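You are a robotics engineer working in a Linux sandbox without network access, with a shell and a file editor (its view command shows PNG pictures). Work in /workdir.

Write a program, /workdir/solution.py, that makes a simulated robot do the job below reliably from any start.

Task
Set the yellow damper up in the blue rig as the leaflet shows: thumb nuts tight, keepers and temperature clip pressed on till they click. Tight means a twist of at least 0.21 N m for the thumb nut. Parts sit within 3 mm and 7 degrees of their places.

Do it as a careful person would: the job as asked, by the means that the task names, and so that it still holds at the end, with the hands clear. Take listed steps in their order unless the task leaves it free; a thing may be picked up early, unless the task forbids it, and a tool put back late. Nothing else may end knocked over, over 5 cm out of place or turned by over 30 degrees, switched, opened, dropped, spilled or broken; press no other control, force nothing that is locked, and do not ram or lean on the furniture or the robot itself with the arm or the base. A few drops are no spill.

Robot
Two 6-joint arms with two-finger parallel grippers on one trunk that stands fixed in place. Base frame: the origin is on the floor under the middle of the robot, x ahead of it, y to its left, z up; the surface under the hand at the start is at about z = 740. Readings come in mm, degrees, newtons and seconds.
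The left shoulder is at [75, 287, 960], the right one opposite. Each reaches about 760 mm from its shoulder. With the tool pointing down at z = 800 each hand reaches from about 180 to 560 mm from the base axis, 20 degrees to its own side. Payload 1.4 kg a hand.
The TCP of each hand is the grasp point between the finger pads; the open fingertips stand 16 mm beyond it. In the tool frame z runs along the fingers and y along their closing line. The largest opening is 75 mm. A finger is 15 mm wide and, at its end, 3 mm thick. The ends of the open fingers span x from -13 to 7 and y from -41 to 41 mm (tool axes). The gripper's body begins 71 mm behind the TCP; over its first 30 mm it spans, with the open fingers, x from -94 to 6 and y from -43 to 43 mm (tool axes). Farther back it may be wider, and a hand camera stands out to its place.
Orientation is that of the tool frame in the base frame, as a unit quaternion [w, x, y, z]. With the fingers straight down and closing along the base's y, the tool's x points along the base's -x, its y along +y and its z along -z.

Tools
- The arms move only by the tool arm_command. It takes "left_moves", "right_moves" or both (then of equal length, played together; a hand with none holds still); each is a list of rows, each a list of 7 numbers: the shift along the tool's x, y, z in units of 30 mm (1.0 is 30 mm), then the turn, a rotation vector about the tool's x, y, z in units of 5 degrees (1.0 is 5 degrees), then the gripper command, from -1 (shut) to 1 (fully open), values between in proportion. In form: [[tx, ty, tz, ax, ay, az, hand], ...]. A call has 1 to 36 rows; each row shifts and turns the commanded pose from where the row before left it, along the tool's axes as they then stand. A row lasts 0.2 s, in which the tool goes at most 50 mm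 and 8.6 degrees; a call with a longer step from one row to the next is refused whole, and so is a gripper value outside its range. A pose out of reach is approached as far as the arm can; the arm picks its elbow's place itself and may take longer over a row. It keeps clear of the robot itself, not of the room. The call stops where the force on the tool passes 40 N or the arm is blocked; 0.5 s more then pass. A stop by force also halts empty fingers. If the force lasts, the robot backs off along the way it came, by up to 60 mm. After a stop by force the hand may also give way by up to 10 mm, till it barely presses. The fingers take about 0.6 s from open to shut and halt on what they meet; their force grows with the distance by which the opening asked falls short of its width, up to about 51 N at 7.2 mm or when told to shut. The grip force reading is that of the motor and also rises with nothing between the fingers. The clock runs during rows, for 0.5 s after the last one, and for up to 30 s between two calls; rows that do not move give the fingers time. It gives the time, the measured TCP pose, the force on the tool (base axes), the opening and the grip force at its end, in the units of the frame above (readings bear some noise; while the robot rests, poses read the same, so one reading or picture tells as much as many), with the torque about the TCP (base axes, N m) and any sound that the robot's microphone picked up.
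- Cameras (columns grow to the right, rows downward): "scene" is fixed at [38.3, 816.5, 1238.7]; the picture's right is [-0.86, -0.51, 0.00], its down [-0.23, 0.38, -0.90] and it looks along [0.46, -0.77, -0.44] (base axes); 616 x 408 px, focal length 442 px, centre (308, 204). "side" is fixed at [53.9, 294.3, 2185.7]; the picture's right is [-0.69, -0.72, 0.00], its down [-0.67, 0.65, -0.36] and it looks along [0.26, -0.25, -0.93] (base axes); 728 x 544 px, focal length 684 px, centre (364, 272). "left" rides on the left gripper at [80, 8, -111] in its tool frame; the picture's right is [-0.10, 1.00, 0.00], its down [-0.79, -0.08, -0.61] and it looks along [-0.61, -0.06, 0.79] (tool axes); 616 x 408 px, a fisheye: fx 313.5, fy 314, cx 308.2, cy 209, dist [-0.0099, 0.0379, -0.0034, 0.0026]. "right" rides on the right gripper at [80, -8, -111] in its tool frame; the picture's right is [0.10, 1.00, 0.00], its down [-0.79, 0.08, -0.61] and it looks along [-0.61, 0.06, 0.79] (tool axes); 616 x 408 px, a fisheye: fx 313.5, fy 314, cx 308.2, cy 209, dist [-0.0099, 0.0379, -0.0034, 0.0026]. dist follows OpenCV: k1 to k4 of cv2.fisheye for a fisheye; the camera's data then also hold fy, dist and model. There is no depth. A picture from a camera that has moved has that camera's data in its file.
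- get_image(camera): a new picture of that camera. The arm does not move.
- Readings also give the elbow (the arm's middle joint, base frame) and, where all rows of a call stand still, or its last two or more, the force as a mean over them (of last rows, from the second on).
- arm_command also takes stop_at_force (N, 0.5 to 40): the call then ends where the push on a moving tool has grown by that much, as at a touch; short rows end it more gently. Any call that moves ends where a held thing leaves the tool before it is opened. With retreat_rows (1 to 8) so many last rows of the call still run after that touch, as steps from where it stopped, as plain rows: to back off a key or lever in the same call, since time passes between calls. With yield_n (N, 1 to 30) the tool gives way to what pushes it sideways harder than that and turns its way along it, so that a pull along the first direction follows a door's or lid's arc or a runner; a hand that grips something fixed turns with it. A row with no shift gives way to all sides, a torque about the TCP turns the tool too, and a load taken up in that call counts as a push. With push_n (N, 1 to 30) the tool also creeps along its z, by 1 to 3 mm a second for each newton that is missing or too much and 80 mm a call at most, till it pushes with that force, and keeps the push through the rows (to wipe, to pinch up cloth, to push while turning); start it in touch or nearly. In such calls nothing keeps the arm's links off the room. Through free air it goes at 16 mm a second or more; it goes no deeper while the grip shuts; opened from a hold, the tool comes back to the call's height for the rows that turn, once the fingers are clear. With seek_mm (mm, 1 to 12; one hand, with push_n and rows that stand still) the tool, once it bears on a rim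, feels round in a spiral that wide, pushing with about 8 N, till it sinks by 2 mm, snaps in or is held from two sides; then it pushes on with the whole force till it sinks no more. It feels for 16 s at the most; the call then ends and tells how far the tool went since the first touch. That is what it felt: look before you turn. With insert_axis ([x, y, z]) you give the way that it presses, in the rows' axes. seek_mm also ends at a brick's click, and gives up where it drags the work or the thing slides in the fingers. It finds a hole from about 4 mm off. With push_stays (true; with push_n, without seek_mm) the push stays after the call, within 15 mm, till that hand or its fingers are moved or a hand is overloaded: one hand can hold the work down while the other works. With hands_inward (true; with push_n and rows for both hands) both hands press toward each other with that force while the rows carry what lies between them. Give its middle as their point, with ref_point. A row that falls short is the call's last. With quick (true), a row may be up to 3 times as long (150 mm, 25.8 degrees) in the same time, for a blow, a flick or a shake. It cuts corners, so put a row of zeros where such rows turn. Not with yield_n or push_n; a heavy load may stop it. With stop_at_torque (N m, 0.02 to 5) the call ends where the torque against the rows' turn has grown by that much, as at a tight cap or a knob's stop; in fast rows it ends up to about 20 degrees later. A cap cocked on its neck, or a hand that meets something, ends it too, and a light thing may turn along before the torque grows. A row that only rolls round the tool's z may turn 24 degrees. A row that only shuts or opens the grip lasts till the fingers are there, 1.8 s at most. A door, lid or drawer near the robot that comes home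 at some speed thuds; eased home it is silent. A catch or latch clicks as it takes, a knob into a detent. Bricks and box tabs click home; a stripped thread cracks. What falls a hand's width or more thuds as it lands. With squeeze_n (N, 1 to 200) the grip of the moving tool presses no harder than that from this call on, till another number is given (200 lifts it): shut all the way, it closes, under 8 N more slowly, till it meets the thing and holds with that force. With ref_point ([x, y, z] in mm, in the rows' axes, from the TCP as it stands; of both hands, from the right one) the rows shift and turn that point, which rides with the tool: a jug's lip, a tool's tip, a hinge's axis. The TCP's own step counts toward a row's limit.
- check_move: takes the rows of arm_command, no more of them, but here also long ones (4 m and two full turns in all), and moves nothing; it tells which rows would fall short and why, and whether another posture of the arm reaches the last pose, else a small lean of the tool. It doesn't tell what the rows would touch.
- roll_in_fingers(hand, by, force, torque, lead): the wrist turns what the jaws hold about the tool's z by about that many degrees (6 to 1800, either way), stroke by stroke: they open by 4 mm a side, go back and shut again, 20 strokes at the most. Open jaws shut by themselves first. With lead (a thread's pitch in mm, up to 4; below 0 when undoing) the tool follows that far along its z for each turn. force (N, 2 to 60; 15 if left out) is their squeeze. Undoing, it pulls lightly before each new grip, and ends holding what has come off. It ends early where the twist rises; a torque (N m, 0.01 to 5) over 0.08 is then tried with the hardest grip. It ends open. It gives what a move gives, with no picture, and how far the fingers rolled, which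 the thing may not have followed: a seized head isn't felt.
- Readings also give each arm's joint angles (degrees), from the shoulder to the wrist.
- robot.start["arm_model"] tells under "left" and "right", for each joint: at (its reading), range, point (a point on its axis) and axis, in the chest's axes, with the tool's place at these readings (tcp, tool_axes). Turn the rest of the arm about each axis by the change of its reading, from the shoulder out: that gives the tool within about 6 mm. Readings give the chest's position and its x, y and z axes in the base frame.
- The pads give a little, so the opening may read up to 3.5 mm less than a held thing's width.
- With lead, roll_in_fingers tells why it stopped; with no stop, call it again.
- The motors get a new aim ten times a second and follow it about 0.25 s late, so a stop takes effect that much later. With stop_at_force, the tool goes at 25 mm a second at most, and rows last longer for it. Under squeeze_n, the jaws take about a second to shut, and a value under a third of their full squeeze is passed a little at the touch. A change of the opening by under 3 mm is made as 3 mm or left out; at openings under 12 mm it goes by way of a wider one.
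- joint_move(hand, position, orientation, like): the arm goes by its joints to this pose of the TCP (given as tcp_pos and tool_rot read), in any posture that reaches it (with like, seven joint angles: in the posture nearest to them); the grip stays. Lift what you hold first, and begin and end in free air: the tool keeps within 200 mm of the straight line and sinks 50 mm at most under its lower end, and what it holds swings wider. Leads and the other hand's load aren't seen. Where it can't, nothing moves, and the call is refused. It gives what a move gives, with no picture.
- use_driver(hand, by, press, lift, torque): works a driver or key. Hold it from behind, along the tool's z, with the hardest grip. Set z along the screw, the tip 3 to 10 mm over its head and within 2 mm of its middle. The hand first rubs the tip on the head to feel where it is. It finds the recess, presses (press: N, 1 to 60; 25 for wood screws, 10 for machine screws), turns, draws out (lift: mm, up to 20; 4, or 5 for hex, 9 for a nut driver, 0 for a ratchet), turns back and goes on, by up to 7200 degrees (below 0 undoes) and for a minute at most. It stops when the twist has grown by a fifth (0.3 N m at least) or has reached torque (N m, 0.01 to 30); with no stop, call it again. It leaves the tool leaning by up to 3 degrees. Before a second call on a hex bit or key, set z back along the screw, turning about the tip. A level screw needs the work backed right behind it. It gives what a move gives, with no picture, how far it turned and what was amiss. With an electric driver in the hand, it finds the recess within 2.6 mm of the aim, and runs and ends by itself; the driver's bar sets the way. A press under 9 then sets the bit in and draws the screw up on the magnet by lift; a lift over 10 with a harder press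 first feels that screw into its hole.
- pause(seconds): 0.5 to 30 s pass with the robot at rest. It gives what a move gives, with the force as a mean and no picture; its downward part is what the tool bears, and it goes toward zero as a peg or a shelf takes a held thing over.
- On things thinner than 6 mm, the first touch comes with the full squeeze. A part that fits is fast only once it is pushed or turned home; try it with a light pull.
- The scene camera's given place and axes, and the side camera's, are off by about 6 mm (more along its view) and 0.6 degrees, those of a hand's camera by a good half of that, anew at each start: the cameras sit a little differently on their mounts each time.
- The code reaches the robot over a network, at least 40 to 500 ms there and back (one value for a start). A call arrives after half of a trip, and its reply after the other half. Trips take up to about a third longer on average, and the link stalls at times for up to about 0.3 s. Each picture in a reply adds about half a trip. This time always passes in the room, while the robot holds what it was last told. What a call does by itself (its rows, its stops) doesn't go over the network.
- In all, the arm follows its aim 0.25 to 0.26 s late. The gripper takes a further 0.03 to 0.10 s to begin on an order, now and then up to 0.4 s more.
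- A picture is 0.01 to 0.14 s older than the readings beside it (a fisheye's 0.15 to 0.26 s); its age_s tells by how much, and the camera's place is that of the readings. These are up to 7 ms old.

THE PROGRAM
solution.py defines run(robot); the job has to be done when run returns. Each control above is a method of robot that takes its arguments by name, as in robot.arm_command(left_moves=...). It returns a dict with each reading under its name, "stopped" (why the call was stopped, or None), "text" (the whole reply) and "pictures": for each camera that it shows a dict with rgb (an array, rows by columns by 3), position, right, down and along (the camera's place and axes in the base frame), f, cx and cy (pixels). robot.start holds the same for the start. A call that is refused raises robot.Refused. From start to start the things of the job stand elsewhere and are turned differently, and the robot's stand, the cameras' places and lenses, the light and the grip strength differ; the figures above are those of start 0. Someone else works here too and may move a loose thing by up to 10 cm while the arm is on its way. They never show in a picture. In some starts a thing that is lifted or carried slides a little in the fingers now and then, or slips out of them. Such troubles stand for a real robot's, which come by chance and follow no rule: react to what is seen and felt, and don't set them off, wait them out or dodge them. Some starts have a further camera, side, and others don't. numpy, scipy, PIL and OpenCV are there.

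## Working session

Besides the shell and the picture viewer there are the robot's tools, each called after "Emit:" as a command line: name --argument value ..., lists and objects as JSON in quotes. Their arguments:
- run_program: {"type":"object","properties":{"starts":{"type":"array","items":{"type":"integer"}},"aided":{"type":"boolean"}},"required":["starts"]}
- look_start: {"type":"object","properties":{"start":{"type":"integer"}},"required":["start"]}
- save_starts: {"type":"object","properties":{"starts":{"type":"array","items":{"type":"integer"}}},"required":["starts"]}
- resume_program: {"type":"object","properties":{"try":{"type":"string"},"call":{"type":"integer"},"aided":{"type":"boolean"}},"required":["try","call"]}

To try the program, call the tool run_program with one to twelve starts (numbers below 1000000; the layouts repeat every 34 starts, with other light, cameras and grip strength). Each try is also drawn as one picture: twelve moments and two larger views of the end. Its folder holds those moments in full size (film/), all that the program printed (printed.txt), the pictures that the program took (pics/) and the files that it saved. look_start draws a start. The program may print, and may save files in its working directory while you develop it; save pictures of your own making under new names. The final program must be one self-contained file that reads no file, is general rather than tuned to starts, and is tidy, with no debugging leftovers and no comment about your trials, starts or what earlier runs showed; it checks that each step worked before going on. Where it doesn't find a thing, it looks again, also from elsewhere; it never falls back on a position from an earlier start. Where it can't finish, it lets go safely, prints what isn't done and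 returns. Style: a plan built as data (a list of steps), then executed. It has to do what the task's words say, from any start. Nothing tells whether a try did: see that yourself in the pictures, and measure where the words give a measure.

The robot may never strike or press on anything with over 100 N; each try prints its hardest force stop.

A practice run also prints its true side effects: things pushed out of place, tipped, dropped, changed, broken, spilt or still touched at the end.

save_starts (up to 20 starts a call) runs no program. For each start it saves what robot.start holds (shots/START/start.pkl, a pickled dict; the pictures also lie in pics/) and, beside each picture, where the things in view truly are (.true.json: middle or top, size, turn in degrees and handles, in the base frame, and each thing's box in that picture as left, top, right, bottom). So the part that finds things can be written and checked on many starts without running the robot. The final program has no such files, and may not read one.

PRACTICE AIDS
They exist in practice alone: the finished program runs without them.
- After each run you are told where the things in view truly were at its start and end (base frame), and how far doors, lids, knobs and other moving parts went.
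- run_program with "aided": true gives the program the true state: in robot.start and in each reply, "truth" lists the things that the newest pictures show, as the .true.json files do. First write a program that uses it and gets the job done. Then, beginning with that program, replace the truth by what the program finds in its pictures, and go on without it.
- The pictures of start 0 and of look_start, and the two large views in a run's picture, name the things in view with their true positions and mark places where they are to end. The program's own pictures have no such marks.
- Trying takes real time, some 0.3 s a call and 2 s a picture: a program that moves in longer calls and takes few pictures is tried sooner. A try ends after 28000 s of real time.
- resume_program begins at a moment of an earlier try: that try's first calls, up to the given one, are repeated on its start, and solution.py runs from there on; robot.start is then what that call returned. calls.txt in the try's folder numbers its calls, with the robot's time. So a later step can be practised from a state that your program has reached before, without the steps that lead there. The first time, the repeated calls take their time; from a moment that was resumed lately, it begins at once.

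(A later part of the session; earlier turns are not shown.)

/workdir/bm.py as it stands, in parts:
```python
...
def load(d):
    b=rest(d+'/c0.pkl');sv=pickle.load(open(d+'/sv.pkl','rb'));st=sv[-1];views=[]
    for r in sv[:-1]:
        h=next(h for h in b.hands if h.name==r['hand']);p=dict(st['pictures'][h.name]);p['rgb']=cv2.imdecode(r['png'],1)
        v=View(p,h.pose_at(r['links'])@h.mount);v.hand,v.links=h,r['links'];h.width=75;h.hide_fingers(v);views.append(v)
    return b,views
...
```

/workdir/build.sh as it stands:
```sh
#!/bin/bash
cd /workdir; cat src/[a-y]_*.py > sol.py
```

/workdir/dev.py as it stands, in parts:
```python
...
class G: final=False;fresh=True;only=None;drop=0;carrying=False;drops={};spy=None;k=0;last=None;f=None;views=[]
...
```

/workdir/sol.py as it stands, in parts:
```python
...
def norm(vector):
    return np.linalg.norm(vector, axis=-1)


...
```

View /workdir/v/a.png

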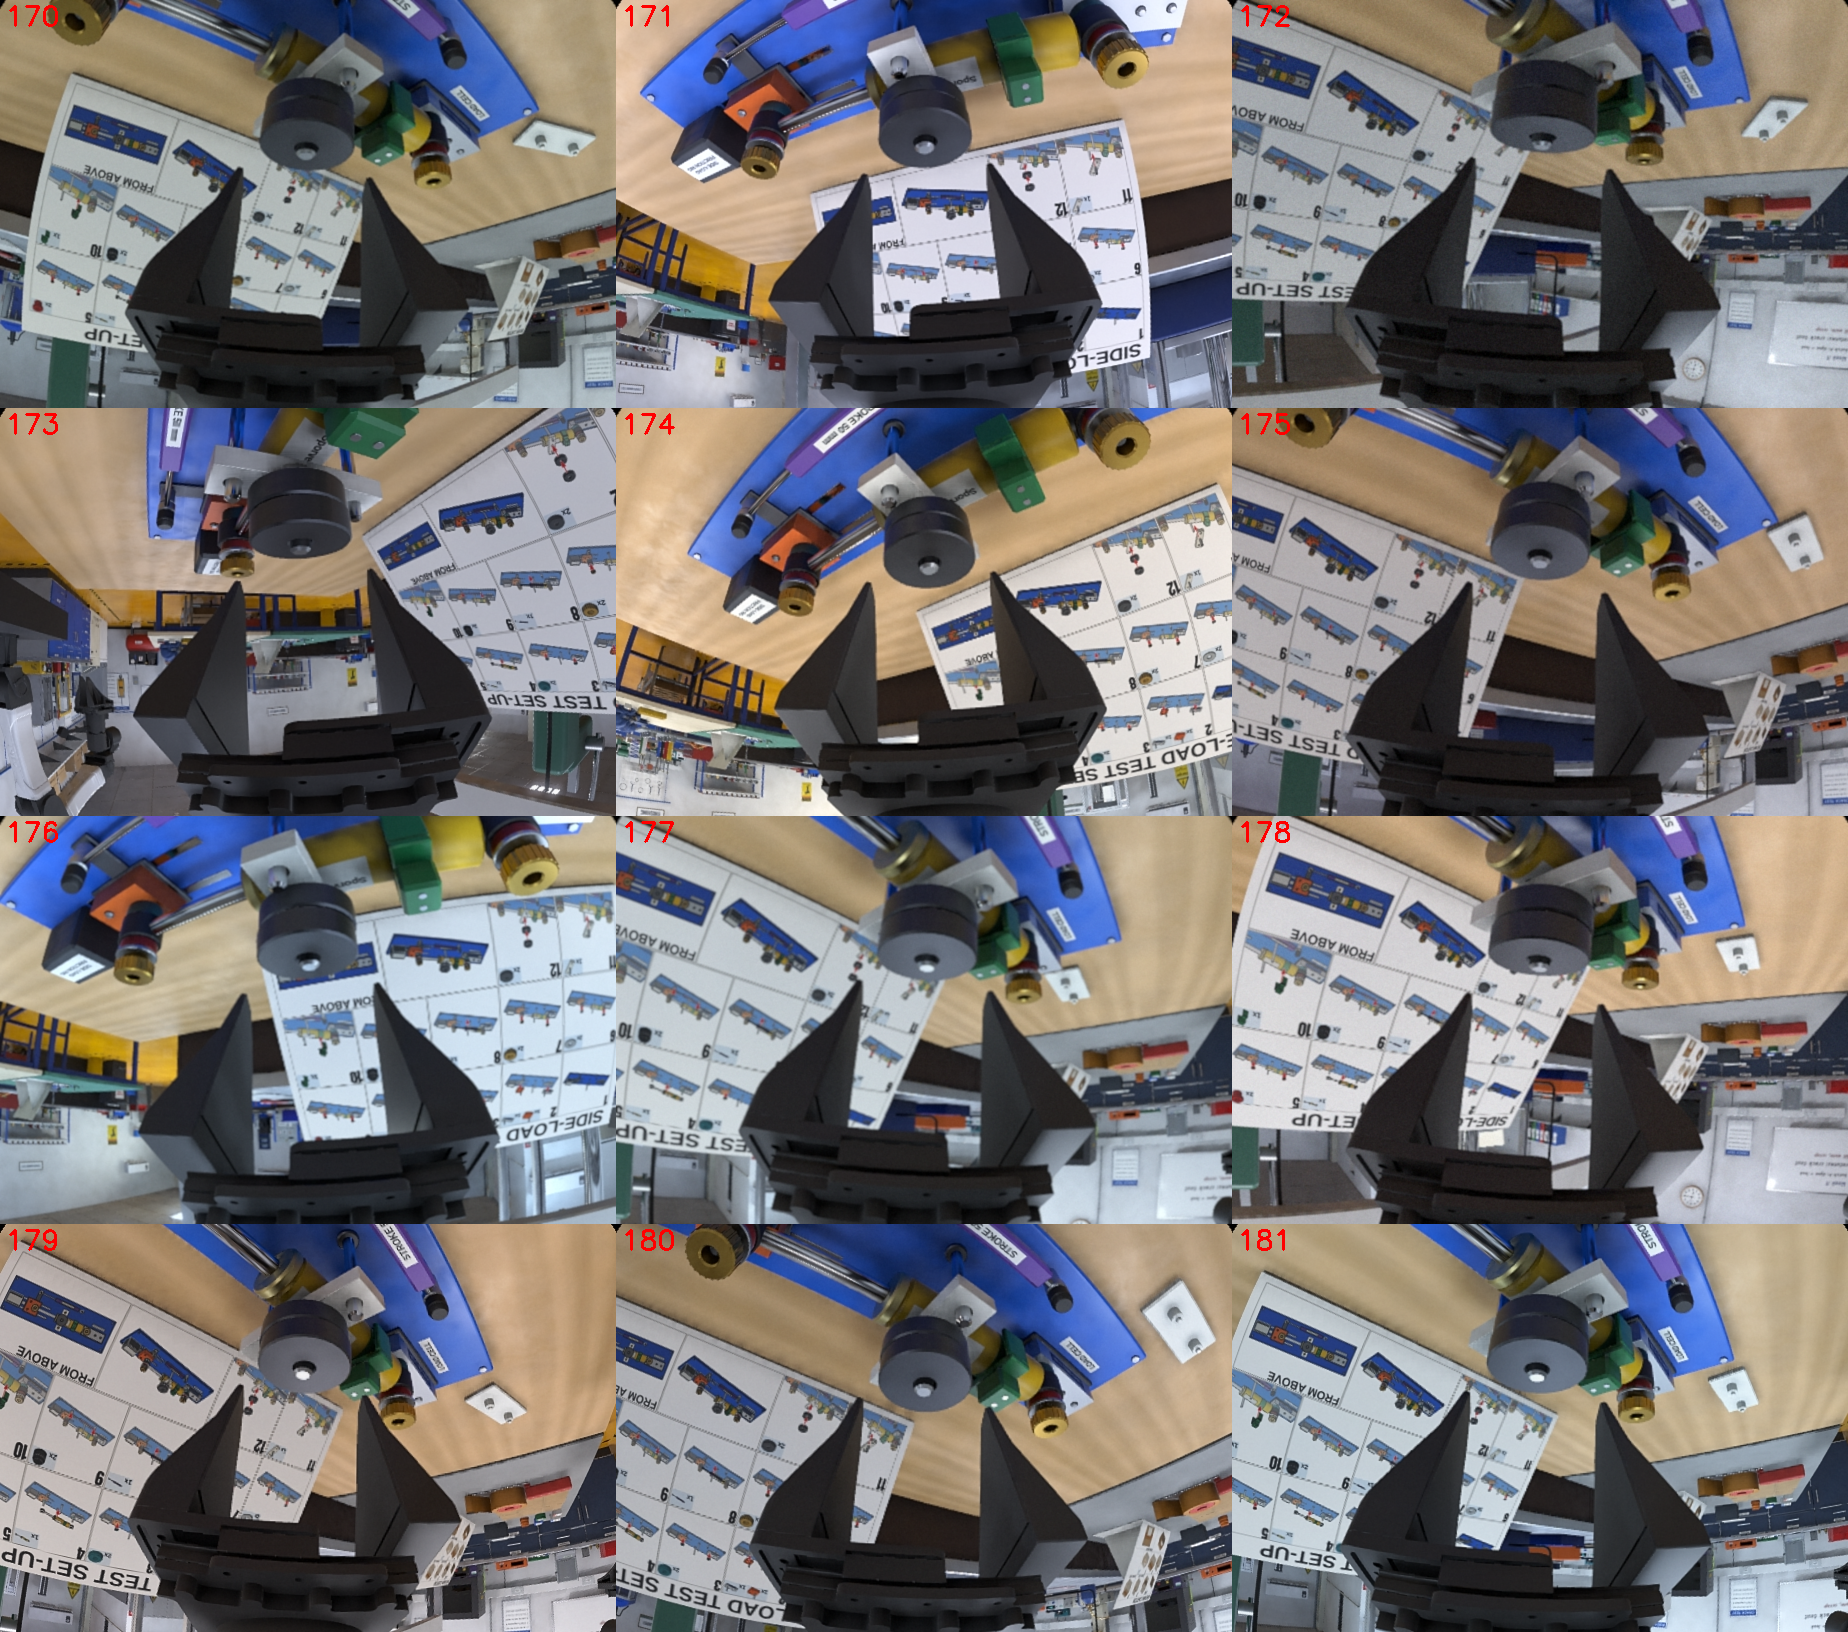

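```bash
cd /workdir && cat runs/051_start180/pics/995_left.json | head -c 600; echo; cat > endk.py <<'E'
import sys,glob,cv2,json,re,numpy as np
# right keeper: latest hand picture that has it in clear view
K={170:(449,-130),171:(349,70),172:(499,-30),173:(399,70),174:(399,-30),175:(449,-130),176:(499,20),177:(399,-30),178:(449,20),179:(399,-80),180:(399,-130),181:(399,-80)}
ims=[]
for s,(x,y) in K.items():
    d='runs/051_start%d'%s
    fs=sorted([f for f in glob.glob(d+'/pics/*.json') if ('left' in f or 'right' in f) and 'true' not in f],key=lambda f:-int(f.split('/')[-1].split('_')[0]))
    for f in fs:
        c=json.load(open(f));p=np.array([x,y,790.])-c['position'];q=np.array([p@c['right'],p@c['down'],p@c['along']])
        r=np.hypot(*q[:2]);t=np.arctan2(r,q[2]);u=c['cx']+c['f']*t*q[0]/r;v=c['cy']+c['f']*t*q[1]/r
        if 70<u<546 and 40<v<190 and np.linalg.norm(p)<330:
            im=cv2.copyMakeBorder(cv2.imread(f[:-4]+'png'),80,80,80,80,0)[int(v):int(v)+160,int(u):int(u)+160];im=cv2.resize(im,None,fx=2,fy=2,interpolation=cv2.INTER_CUBIC)
            cv2.putText(im,'%d %s'%(s,f.split('/')[-1][:-5]),(5,20),0,0.6,(0,0,255),2);ims.append(im);break
cv2.imwrite('v/a.png',np.vstack([np.hstack(ims[i:i+4]) for i in range(0,12,4)]))
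E
python endk.py; grep -h "left the tool" runs/04[3-69]*/printed.txt runs/051*/printed.txt | grep -v forced | sed 's/; the commanded.*//' | sort | uniq -c | sort -rn | head -50
```

```text
{"position": [263.5, 7.5, 884.1], "right": [-0.7717, 0.6311, 0.0784], "down": [0.5091, 0.5392, 0.6709], "along": [0.3811, 0.5577, -0.7374], "f": 313.5, "cx": 308.2, "cy": 209.0, "fy": 314.0, "dist": [-0.0099, 0.0379, -0.0034, 0.0026], "model": "fisheye", "age_s": 0.253}
      4 thumb nut tight on the load cell pin: stopped in row 6 (left hand): the held thing left the tool
      3 sensor on its studs: stopped in row 6 (right hand): the held thing left the tool
      2 sensor on its studs: stopped in row 7 (right hand): the held thing left the tool
      2 second weight on the saddle: stopped in row 6 (right hand): the held thing left the tool
      2 load cell on its pad: stopped in row 9 (left hand): the held thing left the tool
      2 load cell on its pad: stopped in row 6 (left hand): the held thing left the tool
      1 washer on the load cell pin: stopped in row 6 (left hand): the held thing left the tool
      1 thumb nut tight on the load cell pin: stopped in row 16 (left hand): the held thing left the tool
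      1 thumb nut tight on the load cell pin: stopped in row 1 (left hand): the held thing left the tool
      1 thumb nut tight on the load cell pin: stopped (left hand): the held thing left the tool
      1 thumb nut tight on the crosshead pin: stopped in row 8 (left hand): the held thing left the tool
      1 thumb nut tight on the crosshead pin: stopped in row 19 (right hand): the held thing left the tool
      1 temperature clip on the green band: stopped in row 36 (left hand): the held thing left the tool
      1 spacer on the load cell pin: stopped (left hand): the held thing left the tool
      1 spacer on the crosshead pin: stopped in row 7 (right hand): the held thing left the tool
      1 second weight on the saddle: stopped in row 9 (right hand): the held thing left the tool
      1 saddle on its posts: stopped in row 7 (right hand): the held thing left the tool
      1 load cell on its pad: stopped (left hand): the held thing left the tool
      1 first weight on the saddle: stopped in row 6 (left hand): the held thing left the tool
      1 first weight on the saddle: stopped (right hand): the held thing left the tool
      1 damper on both pins: stopped in row 7 (left hand): the held thing left the tool
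      1 damper on both pins: stopped in row 12 (left hand): the held thing left the tool
      1 crosshead on the carriage: stopped in row 8 (right hand): the held thing left the tool
```

View /workdir/v/a.png

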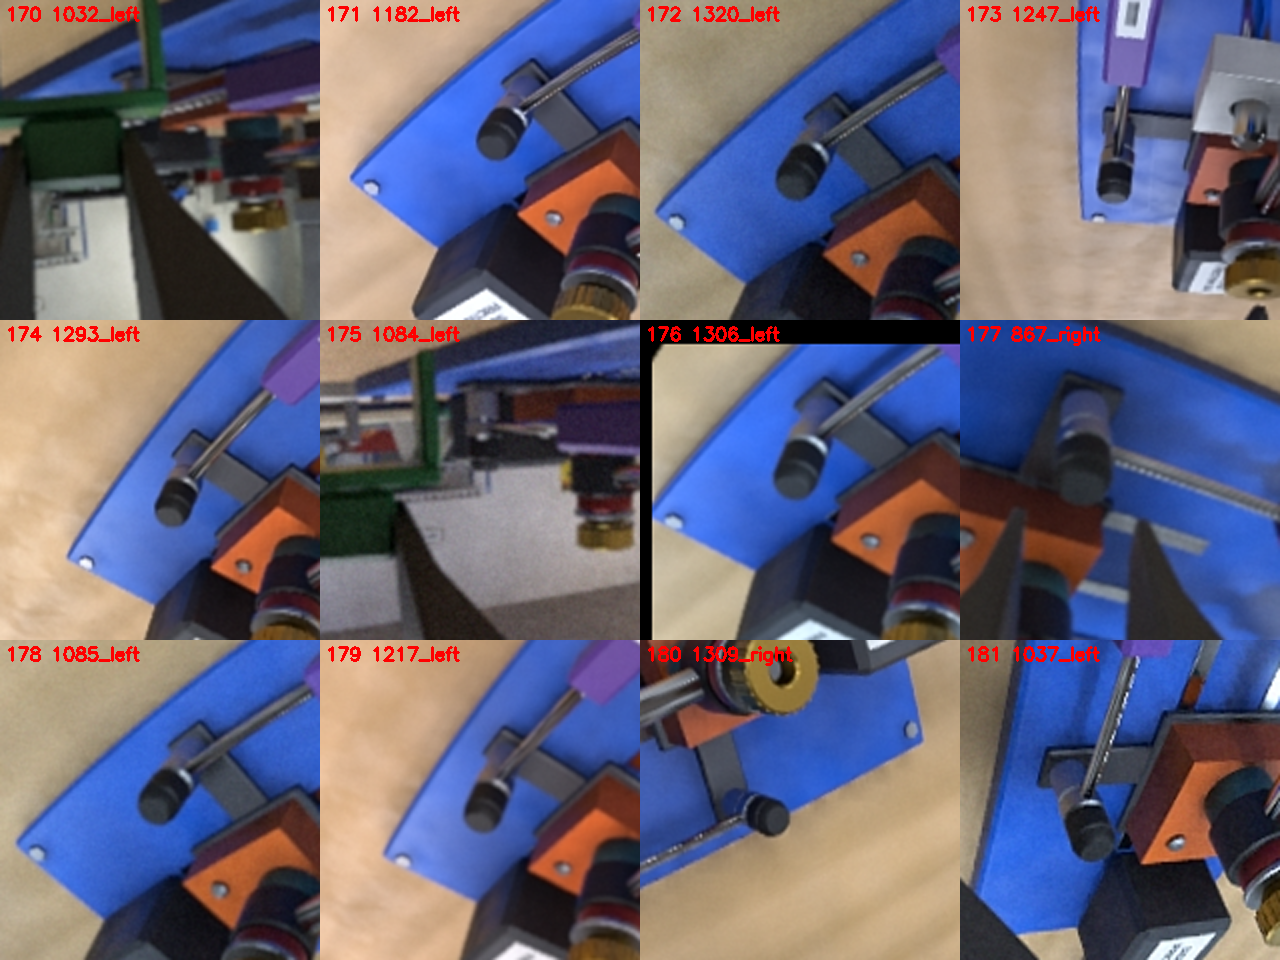

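```bash
cd /workdir && cat > drops.py <<'E'
DROPS={182:{0:[2],4:[1,5],11:[2,7]},183:{0:[6],4:[2,3],11:[5,9]},184:{4:[3,7],11:[8,4]},185:{0:[9],4:[1,6],11:[3,11]},186:{0:[4],4:[5,2],11:[6,5]},187:{4:[2,9],11:[10,3]},188:{0:[7],4:[4,4],11:[4,8]},189:{0:[3],4:[1,3],11:[7,6]},190:{4:[6,1],11:[9,2]},191:{0:[11],4:[3,5],11:[1,6]},192:{0:[5],4:[2,8],11:[5,4]},193:{4:[7,2],11:[6,10]}}
G.only=(0,1,2,3,4,11)
E
python mk.py drops && python - <<'E'
import re
s=open('/workdir/endk.py').read().replace('for s,(x,y) in K.items():','for s,(x,y),skip in [(170,K[170],k) for k in range(12)]:').replace("    for f in fs:","    for f in fs[:]:").replace("<330:\n","<330:\n            skip-=1\n            if skip>=0: continue\n")
exec(s)
E
```

```text
(no output)
```

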